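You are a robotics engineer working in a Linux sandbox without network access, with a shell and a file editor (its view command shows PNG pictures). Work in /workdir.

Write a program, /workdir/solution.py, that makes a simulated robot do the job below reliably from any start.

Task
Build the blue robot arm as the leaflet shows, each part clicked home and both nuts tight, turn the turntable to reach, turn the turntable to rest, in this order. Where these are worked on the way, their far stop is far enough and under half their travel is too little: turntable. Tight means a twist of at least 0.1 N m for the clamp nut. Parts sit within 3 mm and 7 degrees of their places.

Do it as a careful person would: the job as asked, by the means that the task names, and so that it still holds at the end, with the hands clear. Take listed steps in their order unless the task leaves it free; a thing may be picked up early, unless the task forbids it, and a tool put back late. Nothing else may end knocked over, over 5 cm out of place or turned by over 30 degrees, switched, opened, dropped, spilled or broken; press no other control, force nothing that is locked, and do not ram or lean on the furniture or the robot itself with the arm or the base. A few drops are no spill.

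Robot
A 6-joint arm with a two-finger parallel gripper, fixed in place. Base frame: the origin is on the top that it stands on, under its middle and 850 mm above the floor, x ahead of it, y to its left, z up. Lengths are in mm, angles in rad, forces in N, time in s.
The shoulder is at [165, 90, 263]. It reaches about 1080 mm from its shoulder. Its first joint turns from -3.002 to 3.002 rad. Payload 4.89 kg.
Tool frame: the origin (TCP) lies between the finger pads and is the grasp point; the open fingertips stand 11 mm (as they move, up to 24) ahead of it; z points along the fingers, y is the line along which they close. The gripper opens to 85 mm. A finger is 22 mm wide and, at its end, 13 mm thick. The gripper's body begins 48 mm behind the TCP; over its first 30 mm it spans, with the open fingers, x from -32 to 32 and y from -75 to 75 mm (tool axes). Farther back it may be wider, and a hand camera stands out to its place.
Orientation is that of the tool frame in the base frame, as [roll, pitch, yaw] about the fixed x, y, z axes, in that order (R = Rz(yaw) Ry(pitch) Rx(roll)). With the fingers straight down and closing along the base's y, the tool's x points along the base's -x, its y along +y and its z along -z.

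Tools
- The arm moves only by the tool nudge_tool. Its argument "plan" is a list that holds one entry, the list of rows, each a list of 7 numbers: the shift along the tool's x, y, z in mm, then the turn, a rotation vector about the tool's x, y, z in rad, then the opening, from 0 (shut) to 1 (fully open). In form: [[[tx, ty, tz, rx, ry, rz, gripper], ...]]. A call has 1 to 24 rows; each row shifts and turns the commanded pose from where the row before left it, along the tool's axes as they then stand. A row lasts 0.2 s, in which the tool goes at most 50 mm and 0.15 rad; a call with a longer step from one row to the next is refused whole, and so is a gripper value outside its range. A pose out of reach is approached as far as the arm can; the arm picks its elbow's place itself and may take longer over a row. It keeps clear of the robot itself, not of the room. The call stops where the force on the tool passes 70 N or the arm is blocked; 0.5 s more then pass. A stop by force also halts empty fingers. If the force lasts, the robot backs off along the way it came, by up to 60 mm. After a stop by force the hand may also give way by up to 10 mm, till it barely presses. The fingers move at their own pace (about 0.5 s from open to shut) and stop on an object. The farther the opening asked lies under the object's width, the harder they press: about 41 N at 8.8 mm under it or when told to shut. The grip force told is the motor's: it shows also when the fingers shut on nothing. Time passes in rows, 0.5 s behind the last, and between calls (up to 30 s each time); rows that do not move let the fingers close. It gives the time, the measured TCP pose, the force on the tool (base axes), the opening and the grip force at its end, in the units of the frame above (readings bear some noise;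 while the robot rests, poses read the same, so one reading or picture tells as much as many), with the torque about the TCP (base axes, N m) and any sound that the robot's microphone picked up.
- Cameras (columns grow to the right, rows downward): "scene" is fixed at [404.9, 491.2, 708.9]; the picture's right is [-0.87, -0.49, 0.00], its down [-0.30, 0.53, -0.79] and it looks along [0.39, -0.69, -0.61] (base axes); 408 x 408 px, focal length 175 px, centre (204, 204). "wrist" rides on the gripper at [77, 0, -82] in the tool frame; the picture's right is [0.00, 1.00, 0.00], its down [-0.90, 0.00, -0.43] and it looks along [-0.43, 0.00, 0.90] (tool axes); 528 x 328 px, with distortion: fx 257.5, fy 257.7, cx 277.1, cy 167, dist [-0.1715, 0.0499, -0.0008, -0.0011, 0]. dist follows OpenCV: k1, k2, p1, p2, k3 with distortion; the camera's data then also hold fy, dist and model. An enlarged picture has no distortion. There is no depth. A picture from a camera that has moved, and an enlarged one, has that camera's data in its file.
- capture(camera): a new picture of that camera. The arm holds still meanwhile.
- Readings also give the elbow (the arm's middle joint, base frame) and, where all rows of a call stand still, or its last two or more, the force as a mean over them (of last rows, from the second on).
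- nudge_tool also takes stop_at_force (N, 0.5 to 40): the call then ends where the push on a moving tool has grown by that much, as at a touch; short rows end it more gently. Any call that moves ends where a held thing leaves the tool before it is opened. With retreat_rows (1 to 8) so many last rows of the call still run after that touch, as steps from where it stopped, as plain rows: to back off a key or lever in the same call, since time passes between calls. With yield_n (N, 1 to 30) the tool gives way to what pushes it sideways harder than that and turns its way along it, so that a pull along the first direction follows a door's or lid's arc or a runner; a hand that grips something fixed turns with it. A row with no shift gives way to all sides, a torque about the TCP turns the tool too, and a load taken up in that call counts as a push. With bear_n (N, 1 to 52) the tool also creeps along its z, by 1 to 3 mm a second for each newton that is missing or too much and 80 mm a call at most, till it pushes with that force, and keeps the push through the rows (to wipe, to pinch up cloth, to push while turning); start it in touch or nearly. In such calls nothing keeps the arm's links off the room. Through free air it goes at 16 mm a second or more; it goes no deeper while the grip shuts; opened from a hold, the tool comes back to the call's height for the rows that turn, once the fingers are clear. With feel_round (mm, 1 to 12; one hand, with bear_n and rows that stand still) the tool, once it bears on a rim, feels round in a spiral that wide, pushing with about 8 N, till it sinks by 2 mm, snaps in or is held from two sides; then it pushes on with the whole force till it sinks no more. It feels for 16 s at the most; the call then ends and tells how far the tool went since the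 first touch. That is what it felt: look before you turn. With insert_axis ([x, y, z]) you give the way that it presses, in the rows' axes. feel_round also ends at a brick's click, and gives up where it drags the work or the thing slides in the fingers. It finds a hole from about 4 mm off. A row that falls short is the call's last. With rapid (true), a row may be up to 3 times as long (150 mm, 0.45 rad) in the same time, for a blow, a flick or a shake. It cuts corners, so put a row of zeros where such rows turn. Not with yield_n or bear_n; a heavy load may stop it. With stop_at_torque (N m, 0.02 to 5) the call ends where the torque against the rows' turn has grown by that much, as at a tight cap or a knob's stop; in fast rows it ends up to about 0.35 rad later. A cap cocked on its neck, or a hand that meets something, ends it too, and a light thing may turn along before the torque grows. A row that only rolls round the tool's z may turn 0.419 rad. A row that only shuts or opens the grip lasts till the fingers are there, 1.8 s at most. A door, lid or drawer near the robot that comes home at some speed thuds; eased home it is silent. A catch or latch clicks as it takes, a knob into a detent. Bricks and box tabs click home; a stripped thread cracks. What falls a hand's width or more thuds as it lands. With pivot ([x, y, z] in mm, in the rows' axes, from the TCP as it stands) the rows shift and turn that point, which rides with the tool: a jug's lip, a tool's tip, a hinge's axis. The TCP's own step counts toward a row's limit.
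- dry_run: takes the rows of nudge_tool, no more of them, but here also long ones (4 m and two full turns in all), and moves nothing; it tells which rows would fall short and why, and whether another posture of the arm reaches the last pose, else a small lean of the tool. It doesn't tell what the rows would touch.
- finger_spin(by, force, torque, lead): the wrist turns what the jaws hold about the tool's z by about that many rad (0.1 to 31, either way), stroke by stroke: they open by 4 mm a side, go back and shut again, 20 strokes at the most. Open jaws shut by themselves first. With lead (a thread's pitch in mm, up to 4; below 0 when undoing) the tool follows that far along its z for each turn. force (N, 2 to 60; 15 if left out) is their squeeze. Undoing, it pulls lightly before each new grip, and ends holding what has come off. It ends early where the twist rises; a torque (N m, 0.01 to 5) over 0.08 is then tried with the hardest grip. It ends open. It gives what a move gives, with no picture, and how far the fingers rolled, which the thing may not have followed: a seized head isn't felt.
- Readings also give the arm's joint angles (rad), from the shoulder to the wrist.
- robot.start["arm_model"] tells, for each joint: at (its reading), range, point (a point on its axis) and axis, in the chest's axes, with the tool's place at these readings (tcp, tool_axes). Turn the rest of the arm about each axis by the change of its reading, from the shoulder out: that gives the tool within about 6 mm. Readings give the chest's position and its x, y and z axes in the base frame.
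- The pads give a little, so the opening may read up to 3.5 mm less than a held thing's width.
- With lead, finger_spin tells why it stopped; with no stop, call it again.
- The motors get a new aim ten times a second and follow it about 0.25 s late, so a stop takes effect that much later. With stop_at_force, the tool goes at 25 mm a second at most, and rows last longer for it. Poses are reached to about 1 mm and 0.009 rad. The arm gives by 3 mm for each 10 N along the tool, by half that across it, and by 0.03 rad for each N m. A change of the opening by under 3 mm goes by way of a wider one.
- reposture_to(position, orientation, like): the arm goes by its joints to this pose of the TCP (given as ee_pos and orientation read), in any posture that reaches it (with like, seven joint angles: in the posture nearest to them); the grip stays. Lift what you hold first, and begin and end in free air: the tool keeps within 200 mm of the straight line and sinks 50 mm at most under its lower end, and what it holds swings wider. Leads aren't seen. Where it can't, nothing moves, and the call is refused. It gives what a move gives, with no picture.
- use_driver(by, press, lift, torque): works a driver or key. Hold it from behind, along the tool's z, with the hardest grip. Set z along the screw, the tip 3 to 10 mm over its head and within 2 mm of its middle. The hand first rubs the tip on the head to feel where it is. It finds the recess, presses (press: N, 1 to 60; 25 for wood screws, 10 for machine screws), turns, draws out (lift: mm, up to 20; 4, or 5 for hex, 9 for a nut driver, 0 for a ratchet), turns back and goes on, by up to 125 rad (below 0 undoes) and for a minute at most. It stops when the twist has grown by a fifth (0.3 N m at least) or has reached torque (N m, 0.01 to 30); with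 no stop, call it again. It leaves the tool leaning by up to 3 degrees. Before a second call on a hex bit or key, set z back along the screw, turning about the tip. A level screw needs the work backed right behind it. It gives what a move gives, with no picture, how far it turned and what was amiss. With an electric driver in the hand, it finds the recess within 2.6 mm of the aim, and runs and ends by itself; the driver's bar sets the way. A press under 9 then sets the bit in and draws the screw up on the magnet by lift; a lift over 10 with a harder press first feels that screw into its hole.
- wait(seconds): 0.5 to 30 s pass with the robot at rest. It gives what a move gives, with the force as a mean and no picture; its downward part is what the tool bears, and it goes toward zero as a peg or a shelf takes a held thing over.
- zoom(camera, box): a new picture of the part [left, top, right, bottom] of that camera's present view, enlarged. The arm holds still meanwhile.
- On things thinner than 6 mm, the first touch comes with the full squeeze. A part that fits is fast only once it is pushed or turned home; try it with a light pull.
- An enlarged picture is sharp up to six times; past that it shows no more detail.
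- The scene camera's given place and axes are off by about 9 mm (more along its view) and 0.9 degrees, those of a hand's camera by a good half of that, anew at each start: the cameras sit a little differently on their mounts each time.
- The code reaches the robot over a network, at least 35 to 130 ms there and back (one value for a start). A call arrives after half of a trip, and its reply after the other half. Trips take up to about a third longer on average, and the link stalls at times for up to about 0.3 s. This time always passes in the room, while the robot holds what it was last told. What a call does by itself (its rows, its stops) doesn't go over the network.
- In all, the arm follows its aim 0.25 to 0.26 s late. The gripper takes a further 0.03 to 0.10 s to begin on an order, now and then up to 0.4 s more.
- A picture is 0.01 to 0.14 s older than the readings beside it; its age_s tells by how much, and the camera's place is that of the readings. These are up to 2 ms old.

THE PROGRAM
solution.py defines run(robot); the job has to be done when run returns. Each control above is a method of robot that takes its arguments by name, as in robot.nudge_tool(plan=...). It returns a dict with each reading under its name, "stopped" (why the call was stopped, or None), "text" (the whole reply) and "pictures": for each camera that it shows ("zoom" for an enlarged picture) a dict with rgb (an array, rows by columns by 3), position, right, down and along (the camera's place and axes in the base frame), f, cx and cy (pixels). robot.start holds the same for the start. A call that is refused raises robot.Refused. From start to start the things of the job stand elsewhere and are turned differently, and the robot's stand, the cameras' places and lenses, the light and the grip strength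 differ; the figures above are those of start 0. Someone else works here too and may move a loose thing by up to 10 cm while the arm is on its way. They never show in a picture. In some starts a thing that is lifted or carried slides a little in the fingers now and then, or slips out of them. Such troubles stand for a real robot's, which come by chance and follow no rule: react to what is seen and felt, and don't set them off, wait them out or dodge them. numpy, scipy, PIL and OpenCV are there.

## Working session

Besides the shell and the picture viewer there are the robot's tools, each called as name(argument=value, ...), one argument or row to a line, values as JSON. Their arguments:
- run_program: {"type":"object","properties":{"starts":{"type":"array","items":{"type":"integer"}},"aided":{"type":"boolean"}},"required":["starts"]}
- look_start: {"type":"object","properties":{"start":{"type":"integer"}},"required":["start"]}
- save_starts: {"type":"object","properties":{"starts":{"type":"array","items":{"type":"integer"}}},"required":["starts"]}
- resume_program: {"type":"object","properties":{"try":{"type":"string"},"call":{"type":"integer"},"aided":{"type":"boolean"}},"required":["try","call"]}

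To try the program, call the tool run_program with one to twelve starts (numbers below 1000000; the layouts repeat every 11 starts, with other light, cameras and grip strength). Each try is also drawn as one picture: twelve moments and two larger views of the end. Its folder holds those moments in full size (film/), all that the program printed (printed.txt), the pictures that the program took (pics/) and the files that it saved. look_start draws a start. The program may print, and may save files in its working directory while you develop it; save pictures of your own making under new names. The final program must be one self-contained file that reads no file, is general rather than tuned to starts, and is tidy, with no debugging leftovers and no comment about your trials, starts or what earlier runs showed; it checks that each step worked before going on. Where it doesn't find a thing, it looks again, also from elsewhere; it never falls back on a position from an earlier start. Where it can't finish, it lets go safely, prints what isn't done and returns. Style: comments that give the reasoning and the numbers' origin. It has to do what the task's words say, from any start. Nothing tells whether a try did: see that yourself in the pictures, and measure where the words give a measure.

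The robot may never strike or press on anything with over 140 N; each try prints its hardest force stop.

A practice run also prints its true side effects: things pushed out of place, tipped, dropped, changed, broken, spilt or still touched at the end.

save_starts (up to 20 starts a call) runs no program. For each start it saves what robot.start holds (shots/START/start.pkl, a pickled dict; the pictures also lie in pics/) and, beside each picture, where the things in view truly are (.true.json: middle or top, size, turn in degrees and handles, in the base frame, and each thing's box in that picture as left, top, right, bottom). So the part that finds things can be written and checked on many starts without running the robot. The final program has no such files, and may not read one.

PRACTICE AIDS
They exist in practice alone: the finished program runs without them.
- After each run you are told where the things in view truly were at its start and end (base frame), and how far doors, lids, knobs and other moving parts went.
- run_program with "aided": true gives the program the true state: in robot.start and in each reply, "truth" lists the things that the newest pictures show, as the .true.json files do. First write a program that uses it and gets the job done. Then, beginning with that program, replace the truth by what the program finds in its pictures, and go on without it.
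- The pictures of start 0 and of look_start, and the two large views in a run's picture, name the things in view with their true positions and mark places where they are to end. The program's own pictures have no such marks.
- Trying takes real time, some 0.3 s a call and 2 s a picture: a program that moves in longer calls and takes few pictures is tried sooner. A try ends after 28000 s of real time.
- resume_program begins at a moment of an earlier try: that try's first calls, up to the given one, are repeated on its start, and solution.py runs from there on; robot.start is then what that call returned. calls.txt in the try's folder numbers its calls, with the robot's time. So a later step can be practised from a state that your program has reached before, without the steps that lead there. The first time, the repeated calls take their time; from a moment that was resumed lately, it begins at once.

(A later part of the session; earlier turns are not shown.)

```bash
cd /workdir && cat src/f_bench.py src/d_kit.py
```

```text
# ---------------------------------------------------------------- the bench

SURE, FAIR = 0.35, 0.22         # shares of a part's edges borne out: a part that is there shows 0.4 to 0.8, a wrong guess less


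def likelihood(T):
    """Few parts lie upside down, and many would look much the same if they did."""
    return 1.0 if T[2, 2] > -0.7 else 0.8


def printed(T, views):
    """Only its print tells the battery's top from its bottom: 1 if the views show print on the top at this pose,
    -1 if they show none, 0 if they don't show that face."""
    face = apply(T, [(x, y, 21.7) for x in np.arange(-16, 14, 0.5) for y in np.arange(-8, 8, 0.5)])
    shades = [np.percentile(sample(view.rgb, view.project(face)[0][None])[0, :, 0], (3, 60)) for view in views
              if angle(view.camera[:3, 3] - face[0], T[:3, 2]) < 1.2]
    return 0 if not shades else 1 if min(dark / usual for dark, usual in shades) < 0.85 else -1


class Bench:
    """What is known of the things on the bench."""

    def __init__(self):
        self.base = self.turntable = self.board = None
        self.parts = kit()

    def named(self, name):
        return next(part for part in self.parts if part.name == name)

    def things(self, but=()):
        """(solid, pose) of all that has been found, but for these parts."""
        fixed = zip(("base", "turntable", "parts board"), (self.base, self.turntable, self.board))
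        return ([(SOLIDS[name], T) for name, T in fixed if T is not None]
                + [(part.solid, part.T) for part in self.parts if part.T is not None and part not in but])

    def seat_of(self, part):
        carrier = {"base": self.base, "turntable": self.turntable}.get(part.carrier)
        return (self.seat_of(self.named(part.carrier)) if carrier is None else carrier) @ part.seat

    def loose(self):
        return [part for part in self.parts if not part.seated]

    def built(self):
        """The base and the turntable, each with all that sits on it, as two solids."""
        groups = [list(SHAPES["base"]), list(SHAPES["turntable"])]
        for part in self.parts:
            if part.seated:
                on_table = part.carrier != "base"
                T = inv(self.turntable if on_table else self.base) @ self.seat_of(part)
                groups[on_table] += [piece.moved(T) for piece in part.solid.pieces]
        return [Solid(pieces) for pieces in groups]

    def set_stand(self, base, turntable):
        self.base, self.turntable = planar(base), planar(turntable)
        for part in self.parts:
            if part.seated:
                part.T = self.seat_of(part)

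    @property
    def turned(self):
        """The turntable's angle from REST."""
        return wrap(heading(self.turntable[:3, 0]) - heading(self.base[:3, 0]))

    def track(self, views, base, reaches=(3, 1.5, 1), blockers=()):
        """Follows the turntable, and if asked the base, in new views: neither is fixed, so any push may move them.

        Returns the share of edges borne out; if that is too small, nothing is changed.
        """
        lower, upper = self.built()
        B, T, slack = self.base, self.turntable, reaches[0] / 3
        if base:
            B, support = fit(lower, B, views, reaches, [*blockers, (upper, T)], (slack, slack, 0.02, 2e-4, 2e-4, 0.01 * slack), most=900)
            T = B @ inv(self.base) @ T
        if base != "only":
            T, support = fit(upper, T, views, reaches, [*blockers, (lower, B)], (slack, slack, 0.02, 2e-4, 2e-4, 0.04 * slack), T, 1200)
            B = B if base else shifted(B, T[:3, 3] - B[:3, 3])
        if support > FAIR:
            self.set_stand(B, T)
        return support

    def sits(self, part, views, blockers=()):
        """Whether the views show a part in its seat; a part that they hardly show is taken to be there."""
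        seat, blockers = self.seat_of(part), self.things(but=[part]) + list(blockers)
        if sum(len(Edges(part.solid, seat, view, 1, blockers, 400).points) for view in views) < 30:
            return True
        held, support = fit(part.solid, seat, views, (2, 1), blockers, (0.5, 0.5, 0.1, 0.01, 0.01, 0.01))
        free, other = fit(part.solid, seat, views, (5, 2.5, 1), blockers, (2, 2, 3, 0.1, 0.1, 0.1))
        off = gap(free, held, part.solid.centre)[0] > 2.5 or angle(free[:3, 2], Z) > 0.1
        return support > 0.7 * FAIR and not (off and other > 1.25 * support)

    def to_come(self, part):
        """(solid, pose) of the parts that will sit in the arm by the time that this one goes in, and don't yet."""
        return [(other.solid, self.seat_of(other)) for other in self.parts[:self.parts.index(part)] if not other.seated]

    def ground(self, points, spare=0.0):
        """The height of what a loose part would lie on at these points, with the raised areas widened by spare."""
        x, y, _ = np.moveaxis(apply(inv(self.base), points), -1, 0)
        height = np.where(np.hypot(x, y) < 47.7 + spare, DECK, 9.0 * ((abs(x - 16) < 115.6 + spare) & (abs(y) < 65.8 + spare)))
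        if self.board is not None:
            over = np.all(abs(apply(inv(self.board), points)[..., :2]) < np.add(BOARD[:2], spare), -1)
            height = np.maximum(height, BOARD[2] * over)
        return height

    def spot_board(self, views):
        """The parts board, roughly: a rectangle of wood with none round it (the floor is wood too), on a 4 mm grid."""
        grid = np.stack([*np.meshgrid(np.arange(-900, 600, 4), np.arange(-700, 300, 4)), np.full((250, 375), BOARD[2])], -1)
        grid = apply(self.base, grid)
        wood, seen = np.zeros((2,) + grid.shape[:2], np.float32)
        for view in views:
            pixels, depth = view.project(grid)
            shows = view.inside(pixels) & (depth > 0)
            wood += shows * (lookup(view.blurred(1)[1], pixels, COLOURS.index("wood")) - 0.5)
            seen += shows
        offsets, best = np.stack(np.meshgrid(*[np.arange(-280, 281, 4)] * 2), -1), (0.0, None)
        for a in np.arange(0, np.pi, 0.03):
            beyond = (abs(offsets @ pose(turn=a * Z)[:2, :2]) - BOARD[:2]).max(2)
            inner, rim = beyond < 0, (beyond > 0) & (beyond < 20)
            score = cv2.filter2D(wood / np.maximum(seen, 1), -1, np.float32(inner / inner.sum() - rim / rim.sum()),
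                                 borderType=cv2.BORDER_CONSTANT)
            if score.max() > best[0]:
                best = score.max(), planar(pose(grid.reshape(-1, 3)[score.argmax()], (a + heading(self.base[:3, 0])) * Z))
        return best

    def fit_board(self, views):
        """Sets the parts board exactly; its pegs tell which way round it lies."""
        solid = SOLIDS["parts board"]
        T, _ = fit(solid, self.board, views, (12, 6, 3, 1.5), loose=(20, 20, 0.01, 1e-4, 1e-4, 0.1))
        pegs = Solid(solid.pieces[1:])
        self.board = planar(max((T, T @ pose(turn=np.pi * Z)), key=lambda P: fit(pegs, P, views, (2,), loose=[0.01] * 6)[1]))

    def laid(self, part, R, middle):
        """The pose of a part so turned, lying flat under this point."""
        T = pose(middle, R) @ pose(-part.solid.centre)
        return shifted(T, Z * (self.ground(middle) - apply(T, part.solid.corners)[:, 2].min()))

    def tipped(self, part, T):
        """The pose that a part sinks into from here: over an edge it tilts till its weight is lowest."""
        skin = part.solid.skin[::2]
        for step in (0.15, 0.06, 0.02, 0.006):
            poses = [about(apply(T, part.weight_at), (a * step, b * step, 0)) @ T
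                     for a, b in itertools.product((0, -1, 1, -2, 2), repeat=2)]
            points = np.array([apply(P, skin) for P in poses])
            lifts = (self.ground(points) - points[..., 2]).max(1)
            T = shifted(poses[lifts.argmin()], Z * lifts.min())
        return T

    def guesses(self, part, sketch, seed, rests):
        """The best matches round a seed (with None, anywhere in the sketch), for these attitudes and all headings."""
        def laid_at(pixel, R):
            spot = sketch.rays_end(pixel, 15)
            return self.laid(part, R, sketch.rays_end(pixel, apply(self.laid(part, R, spot), part.solid.centre)[2]))

        found = []
        for rest in rests:
            alike = sum(abs(rest[2] @ S[:3, :3] @ rest[2] - 1) < 0.01 for S in part.symmetries)
            count = int(2 * np.pi * part.solid.reach / 5 / alike) + 1
            for k in range(count):
                R = pose(turn=Z * 2 * np.pi * k / count / alike)[:3, :3] @ rest
                pixel = seed
                if seed is None:
                    score, T = sketch.match(part.solid, laid_at(sketch.middle, R), anywhere=True)
                    pixel = sketch.pixels(apply(T, part.solid.centre))
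                found.append(sketch.match(part.solid, laid_at(pixel, R)))
        return found

    def measure(self, part, T, views, reaches):
        """Fits a loose part from this pose on; returns its pose and the share of its edges borne out.

        Height and tilt show badly from above, so they are taken from how it must lie, unless the pictures clearly
        tell otherwise (it may lean on another part).
        """
        blockers = self.things(but=[part])
        views = [view for view in views if view.inside(view.project(apply(T, part.solid.centre))[0], -10)]
        free, free_support = fit(part.solid, T, views, reaches, blockers, (8, 8, 4, 0.1, 0.1, 0.2), most=250)
        if free_support < 0.7 * FAIR:
            return free, free_support
        T, support = fit(part.solid, self.tipped(part, free), views, (2, 1.5), blockers, (3, 3, 0.03, 0.002, 0.002, 0.1), most=250)
        if support < 0.8 * free_support:
            T, support = free, 0.8 * free_support
        if part.threaded and abs(T[2, 2]) < 0.99:         # a round part is reckoned to lie with its y axis level
            T = T @ pose(turn=Z * heading(T[2, :2]))
        return T, support

    def examine(self, part, views):
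        """Measures a part in close views. From afar most parts look much the same turned end for end, so that is tried too."""
        T, support = self.measure(part, part.T, views, (5, 2.5, 1.5))
        best = T, support * likelihood(T)
        for axis in (X, Y, Z):
            turn = about(part.solid.centre, np.pi * axis)
            if support > 0.7 * FAIR and not any(np.allclose(turn[:3, :3], S[:3, :3]) for S in part.symmetries):
                twin, share = self.measure(part, self.tipped(part, T @ turn), views, (4, 2, 1.5))
                best = max(best, (twin, 0.97 * share * likelihood(twin)), key=lambda entry: entry[1])
        T, support = best
        if part.name == "battery pack":
            over = T @ about(part.solid.centre, np.pi * X)
            T = over if printed(over, views) > printed(T, views) else T
        return T, support / likelihood(best[0])

    def judge(self, part, guesses, views):
        """Fits the best few distinct guesses to all views; returns the best pose and its share of edges borne out."""
        tried, best = [], (None, 0.0)
        for score, T in sorted(guesses, key=lambda guess: -guess[0]):
            if len(tried) == 6 or (tried and score < (0.85 if best[1] > SURE else 0.65) * tried[0][0]):
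                break
            if (any(np.all(np.less(gap(T, other, part.solid.centre), (12, 0.4))) for _, other in tried)
                    or any(np.linalg.norm(apply(T, part.solid.centre) - spot) < 15 for spot in part.not_at)):
                continue
            tried.append((score, T))
            tipped = self.tipped(part, T)
            for start in [T, tipped] if max(gap(T, tipped, part.solid.centre) / np.array([1.5, 0.04])) > 1 else [T]:
                P, support = self.measure(part, start, views, (6, 3, 1.5))
                support *= likelihood(P)
                if support > best[1] and not self.taken(apply(P, part.solid.skin[::5]), part):
                    best = P, support
        return best

    def taken(self, points, part):
        """Whether a good share of these points lies inside other things."""
        inside = points[:, 2] < self.ground(points) - 3
        for other in self.parts:
            if other.T is not None and other is not part and np.linalg.norm(other.middle - points.mean(0)) < 140:
                inside |= other.solid.distance(apply(inv(other.T), points)) < 0.5
        return inside.mean() > 0.12

    def seeds(self, part, sketches):
        """(sketch, seed) pairs on patches of the part's colour; of seeds at one spot, that nearest to a picture's middle."""
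        area = np.prod(np.sort(part.solid.high - part.solid.low)[1:]) * 0.6
        found = [(sketch, seed) for sketch in sketches for seed in sketch.blobs(part.colour, area)]
        others = [other for other in self.parts if other.T is not None and other is not part]
        kept, spots = [], []
        for sketch, seed in sorted(found, key=lambda entry: np.linalg.norm(entry[1] - entry[0].middle)):
            spot = sketch.rays_end(seed, 15)
            if (all(np.linalg.norm(spot - other) > 14 for other in spots)
                    and all(other.solid.distance(apply(inv(other.T), [spot]))[0] > 4 for other in others)):
                kept.append((sketch, seed))
                spots.append(spot)
        return kept

    def search(self, parts, views):
        """Looks for these parts in the views: the large ones first, and first as they usually lie and by their colour."""
        sketches = [Sketch(view, 1.0) for view in views]
        best = {part: 0.0 for part in parts}
        for usual, by_colour in ((True, True), (True, False), (False, True), (False, False)):
            for part in sorted(parts, key=lambda part: -part.solid.reach):
                if best[part] >= SURE or (by_colour and part.colour == "white"):
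                    continue
                rests = [R for k, R in enumerate(part.rests) if usual == (k == 0 or R[2, 2] > 0.95)]
                seeds = self.seeds(part, sketches) if by_colour else [(sketch, None) for sketch in sketches]
                guesses = [guess for sketch, seed in seeds for guess in self.guesses(part, sketch, seed, rests)]
                T, support = self.judge(part, guesses, views)
                if support > max(best[part] * 1.1, FAIR):
                    part.T, best[part] = T, support
        return best


# ---------------------------------------------------------------- the kit
# All sizes are measured on the kit itself. Each part is drawn as it sits in the leaflet: z up, the servo horns
# facing -y, the arm pointing along -x, and the origin at its foot (under its socket, if it has one).

SIDES = (-1, 1)
BOARD = (225, 88, 8)      # the plywood parts board: half its length and width, and its thickness
DECK = 68.5               # the turntable's top
STUD = (34.0, 16.1)       # the studs stand at plus and minus this x
POST_TOP = 88.4           # the clamp bar lies on the posts under the studs


def span(half, middle=0.0):
    return middle - half, middle + half


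def pocket(middle, inner, outer, z, colour):
    """Four walls round a pocket, from their inner and outer half sizes."""
    x, y = middle
    return ([wall(0, x + s * inner[0], x + s * outer[0], span(outer[1], y), z, colour) for s in SIDES]
            + [wall(1, y + s * inner[1], y + s * outer[1], span(inner[0], x), z, colour) for s in SIDES])


def cradle(x, inner, outer, back, slot, front, z):
    """A servo's seat: a back wall, and side walls with a slot for its lugs."""
    return ([wall(1, *back, span(inner, x), z, "blue")]
            + [wall(0, x + s * inner, x + s * outer, y, z, "blue")
               for s in SIDES for y in ((slot[1], back[1]), (front, slot[0]))])


def socket(colour):
    """The block that goes over a 16 x 6 mm tenon."""
    return [box(span(11.9), span(6.9), (0, 21.9), colour, 0.5), box(span(9), span(4), (-0.05, 1), "hole", 0)]


def servo(colour, half, height, lugs, label, shaft, shoulder):
    """A lying servo with its lugs, its label and its white horn, whose tenon points up from shoulder."""
    x, y = shaft
    return [box(span(half[0]), span(half[1]), (0, height), colour, 0.7),
            box(span(lugs[0]), span(1.15, lugs[1]), (1.1, height - 1.2), colour, 0.4),
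            box(span(label[0]), span(4.15, label[1]), (height - 1, height + 0.05), "white", 0),
            cylinder((x, height / 2), 5.5, (-half[1] - 2, -half[1]), colour, 1, sides=12),
            cylinder((x, height / 2), 7, span(3.9, y), "white", 1, sides=16),
            box(span(11, x), span(3.9, y), (height / 2 + 0.2, shoulder), "white", 0.7),
            tenon(span(8.05, x), span(3.05, y), (shoulder, shoulder + 17.4), "white")]


def claw_finger(colour, side):
    """side is 1 for the finger at the front, which bends out towards -y, and -1 for its mirror image."""
    def mirrored(points):
        return [(x, side * y) for x, y in points]

    return ([box((4.2 * s, 7.9 * s), span(7.9), (0, 11.9), colour) for s in SIDES]
            + [box(span(4.2), (4.2 * s, 7.9 * s), (0, 11.9), colour) for s in SIDES]
            + [prism(mirrored([(-7, 2.8), (-7, -7.7), (-30, -18.2), (-33.2, -10.2)]), (0, 10.1), colour, radius=0.5),
               prism(mirrored([(-30.7, -14.8), (-32.7, -17.9), (-58, -3.3), (-58, 4.8), (-50.3, 4.8)]),
                     (0, 10.1), colour, radius=0.5),
               box((-57.8, -49.3), (4.8 * side, 5.9 * side), (0.5, 9.6), "black", 0),
               box(span(6), (7.9 * side, 10.5 * side), (0, 5), colour)])


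def base_pieces():
    screws = [cylinder((x, 55.4 * s), 2.6, (8, 9.4), "grey", radius=0, sides=10) for x in (-89.4, 121.2) for s in SIDES]
    return ([box((-99.6, 131.6), span(65.8), (0, 9), "white", 1), cylinder((0, 0), 47.8, (9, 62), "white", sides=28),
             box(span(28, 97.6), span(19.8, -22.1), (9, 12), "black"),
             box(span(19.3, 98), span(2.2, -9), (12, 21), "black"), box(span(14.3, 98), span(2.2, -35), (12, 21), "black")]
            + [cylinder((98.2 + 12 * s, 31.9), 2.7, (8, 9.1), "brass", radius=0, sides=12) for s in SIDES]
            + pocket((98.2, 31.9), (26.6, 15.5), (30, 18.8), (9, 17.9), "white") + screws)


def turntable_pieces():
    return ([cylinder((0, 0), 47.7, (63.1, DECK), "blue", sides=48),
             prism([(-47.8, 0), (-37.8, 5.3), (-37.8, -5.3)], (DECK - 1, DECK + 0.05), "white", radius=0)]
            + cradle(0, 20.5, 24, (27.5, 31), (-2.4, 1.2), -10.8, (DECK, 78.7))
            + [cylinder((s * STUD[0], STUD[1]), 6.45, (DECK, POST_TOP), "blue", radius=0.6) for s in SIDES]
            + [cylinder((s * STUD[0], STUD[1]), 2.55, (POST_TOP, 102.8), "grey", radius=0.6, sides=12) for s in SIDES])


SHAPES = {
    "base": base_pieces(),
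    "turntable": turntable_pieces(),
    "parts board": [box(span(BOARD[0]), span(BOARD[1]), (0, BOARD[2]), "wood")]
    + [tenon(span(8, x), span(3, y), (BOARD[2], 23.6), "grey") for x, y in ((-178.3, 38.1), (-92.2, -62))],
    "battery pack": [box(span(25.85), span(14.85), (0, 21.7), "orange", 1.5),
                     box((19.6, 22), span(14.95), (-0.1, 21.8), "black", 1.5)],
    "control board": [box(span(27), span(17.9), (8, 9.5), "black", 0), box((15.1, 28.9), span(5.95), (9.5, 19.7), "grey", 0.4),
                      box(span(17), span(0.4, 13), (0, 8), "hand", 0), box(span(12), span(0.4, -13), (0, 8), "hand", 0)]
    + [cylinder((-20, 4.5 * s), 3.2, (9.5, 16.5), "grey", sides=12) for s in SIDES],
    "shoulder servo": servo("black", (19.75, 18.35), 20.2, (26.85, -8.75), (15.1, 13.8), (-10, -27.85), 20.8),
    "clamp bar": [box(span(42.9), span(7.95), (0, 7.8), "blue")]
    + [cylinder((s * STUD[0], 0), 3.1, (-0.05, 7.85), "hole", radius=0, sides=16) for s in SIDES],
    "clamp nut": [cylinder((0, 0), 8.35, (3.8, 12.8), "brass", radius=0.4), cylinder((0, 0), 5.4, (0, 3.8), "brass", sides=16),
                  cylinder((0, 0), 2.8, (-0.05, 12.85), "hole", radius=0, sides=12)],
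    "upper arm": socket("blue") + cradle(-11.5, 16.4, 19.9, (28.9, 32.5), (7.2, 10.2), -0.9, (101.1, 109))
    + [prism([(-11.9, 21.9), (11.9, 21.9), (3.3, 96.1), (-26.7, 96.1)], span(3.9), "blue", 1),
       prism([(-2.5, 21.9), (2.5, 21.9), (-9, 96.1), (-14, 96.1)], (3.9, 7), "blue", 1),
       prism([(7, 71), (7, 96.1), (27.9, 96.1)], span(3, -11.6), "blue", 0),
       box(span(19.9, -11.5), (-3.8, 32.5), (96.1, 101.1), "blue", 0.6)],
    "elbow servo": servo("purple", (15.65, 14.8), 17, (22.85, -5), (12.1, 10.55), (-7.95, -24.25), 17.5),
    "servo clip": [box(span(24.1), span(6.95), (22, 26), "white", 0.5)]
    + [box((20.5 * s, 24.2 * s), span(6.95), (0, 22), "white") for s in SIDES],
    "forearm": socket("green") + [box((-101, 0), span(2.9), (0.4, 21.8), "green", 0.5),
                                  box(span(10.8, -101), span(6.9), (0.3, 21.8), "green", 0.7),
                                  tenon(span(8, -101), span(2.95), (21.8, 39.3), "green")],
    "claw plate": socket("blue") + pocket((-26.05, 0), (6.4, 11.9), (9.5, 15), (4.4, 12.7), "blue")
    + [box((-40, -11.9), span(13), (0, 4.4), "blue", 0.7), box((-63.7, -40), span(24.8), (0, 4.4), "blue", 1)]
    + [tenon(span(4, -53.05), span(4, 12 * s), (4.4, 19.9), "blue", rise=2) for s in SIDES],
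    "claw servo": [box(span(5.95), span(11.35), (0, 21.3), "red", 0.6), box(span(5.95), span(16), (15.2, 17.6), "red", 0.4),
                   cylinder((0, -5.55), 5.4, (21.3, 26), "red", radius=0.5, sides=16),
                   cylinder((0, -5.55), 5.15, (26, 29.4), "white", radius=0.5, sides=16),
                   cylinder((0, 1.4), 2.8, (21.3, 25), "red", radius=0.6, sides=12)],
    "green claw finger": claw_finger("green", 1),
    "blue claw finger": claw_finger("blue", -1),
}
SOLIDS = {name: Solid(pieces, 0.8 if name == "clamp nut" else 1.5) for name, pieces in SHAPES.items()}


def resting_attitudes(solid, weight_at, symmetries):
    """The rotations in which a solid lies still on a level surface, and the tilt that it takes to tip it from each."""
    hull = ConvexHull(solid.corners)
    downs, tilts = [], []
    for plane in hull.equations[np.argsort(-hull.equations @ np.r_[weight_at, 1])]:
        down, height = plane[:3], -plane @ np.r_[weight_at, 1]
        if any(angle(S[:3, :3] @ down, other) < 0.2 for other in downs for S in symmetries):
            continue
        feet = solid.corners[solid.corners @ down + plane[3] > -0.3]
        flat = (feet - weight_at) @ axes(down, np.eye(3)[np.abs(down).argmin()])[:, :2]
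        tilt = np.arctan2(-ConvexHull(flat, qhull_options="QJ").equations[:, 2].max(), height)
        if tilt > 0.12:
            downs.append(down)
            tilts.append(tilt)
    return [axes(-down, np.eye(3)[np.abs(down).argmin()]).T for down in downs], tilts


class Part:
    """One of the kit's parts, with where it belongs and what is known of it now.

    It sits at seat in the frame of its carrier, and goes in by depth. Each of its grips is a block of it
    that the pads may squeeze: (x span, y span, z span, the axis that they close along[, a turn about z]).
    """

    def __init__(self, name, colour, carrier, seat, depth, grips, symmetries=(), shape=None):
        self.name, self.colour, self.carrier, self.seat, self.depth = name, colour, carrier, pose(seat), depth
        self.grips, self.symmetries = grips, [np.eye(4), *symmetries]
        self.solid = solid = SOLIDS[shape or name]
        grid = np.stack(np.meshgrid(*(np.arange(a + 0.7, b, 1.5) for a, b in zip(solid.low, solid.high))), -1).reshape(-1, 3)
        self.weight_at = grid[solid.distance(grid) < 0].mean(0)
        self.rests, self.steadiness = resting_attitudes(solid, self.weight_at, self.symmetries)
        self.threaded = shape == "clamp nut"
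        self.clicks = not name.startswith("clamp")
        self.T = None                 # where it was last seen; None while that isn't known
        self.not_at = []              # where it seemed to be from afar, and was not
        self.seated = self.cleared = False

    def grasps(self):
        return Grasps(self)

    @property
    def middle(self):
        return apply(self.T, self.solid.centre)

    @property
    def size(self):
        """The height of a picture that holds all of it."""
        return 2 * self.solid.reach + 22


def kit():
    """The parts, in the order of the leaflet's steps."""
    def nut(name, side):
        return Part(name, "gold", "clamp bar", (side * STUD[0], 0, 7.8), 7, [(span(2), span(8.35), (3.8, 12.8), 1)],
                    [pose(turn=Z * k * np.pi / 12) for k in range(1, 24)], "clamp nut")

    def finger(colour, side):
        return Part(colour + " claw finger", colour, "claw plate", (-53.05, -12 * side, 4.4), 16,
                    [((-32, -10), span(4.6, 0.5 * side), (0, 10.1), 1, 0.44 * side), ((-30, -7), span(9, -9 * side), (0, 10.1), 2)])

    half_turns = [about((0, 0, 3.9), np.pi * axis) for axis in (Z, X, Y)]
    return [
        Part("battery pack", "orange", "base", (98.2, 31.9, 9.8), 9,
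             [(span(24), span(14.85), (1.5, 20.2), 1), (span(25.85), span(13), (1.5, 20.2), 0), (span(24), span(13), (0, 21.7), 2)]),
        Part("control board", "black", "base", (98, -22, 15.8), 6,
             [(span(26), span(17.9), (6.5, 9.5), 1), ((15.5, 28.5), span(5.95), (9.5, 19.7), 1)]),
        Part("shoulder servo", "black", "turntable", (0, 8.2, DECK + 0.4), 10,
             [(span(19), span(18.35), (0.7, 19.5), 1), (span(19.75), (-7, 17.6), (0.7, 19.5), 0), (span(19), span(17.6), (0, 20.2), 2)]),
        Part("clamp bar", "blue", "turntable", (0, STUD[1], POST_TOP + 0.4), 15,
             [(span(40), span(7.95), (0, 7.8), 1), (span(28), span(7.9), (0, 7.8), 2)], half_turns),
        nut("left clamp nut", -1),
        nut("right clamp nut", 1),
        Part("upper arm", "blue", "shoulder servo", (-10, -27.85, 21.4), 18,
             [(span(19.9, -11.5), (-1, 32), (96.5, 108), 0), (span(11.9), span(6.5), (0.5, 21.5), 0),
              (span(11.5), span(6.9), (0.5, 21.5), 1)]),
        Part("elbow servo", "purple", "upper arm", (-11.5, 13.7, 101.1), 8,
             [(span(15.65), (-3.5, 14), (0.7, 16.3), 0), (span(15), span(14.8), (0.7, 16.3), 1), (span(15), span(14), (0, 17), 2)]),
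        Part("servo clip", "white", "upper arm", (-11.5, 22, 96), 22,
             [(span(24.2), span(6.9), (8, 25.5), 0), (span(23), span(6.95), (22, 26), 1)], [pose(turn=np.pi * Z)]),
        Part("forearm", "green", "elbow servo", (-7.95, -24.25, 17.9), 18,
             [(span(11.4), span(6.9), (0.5, 21.4), 1), ((-89, -13), span(2.9), (1, 21.3), 1),
              (span(8, -101), span(2.9), (22, 36.8), 0), ((-89, -13), span(2.5), (0.4, 21.8), 2)]),
        Part("claw plate", "blue", "forearm", (-101, 0, 22), 18,
             [(span(11.4), span(6.9), (0.5, 21.4), 1), ((-63, -41), span(24.8), (0.5, 4), 1), (span(9, -26), span(15), (4.4, 12.7), 1)]),
        Part("claw servo", "red", "claw plate", (-26.05, 0, 4.4), 9,
             [(span(5.5), span(16), (15.2, 17.6), 1), (span(5.95), span(11), (0.6, 20.7), 0)]),
        finger("green", 1),
        finger("blue", -1),
    ]
```

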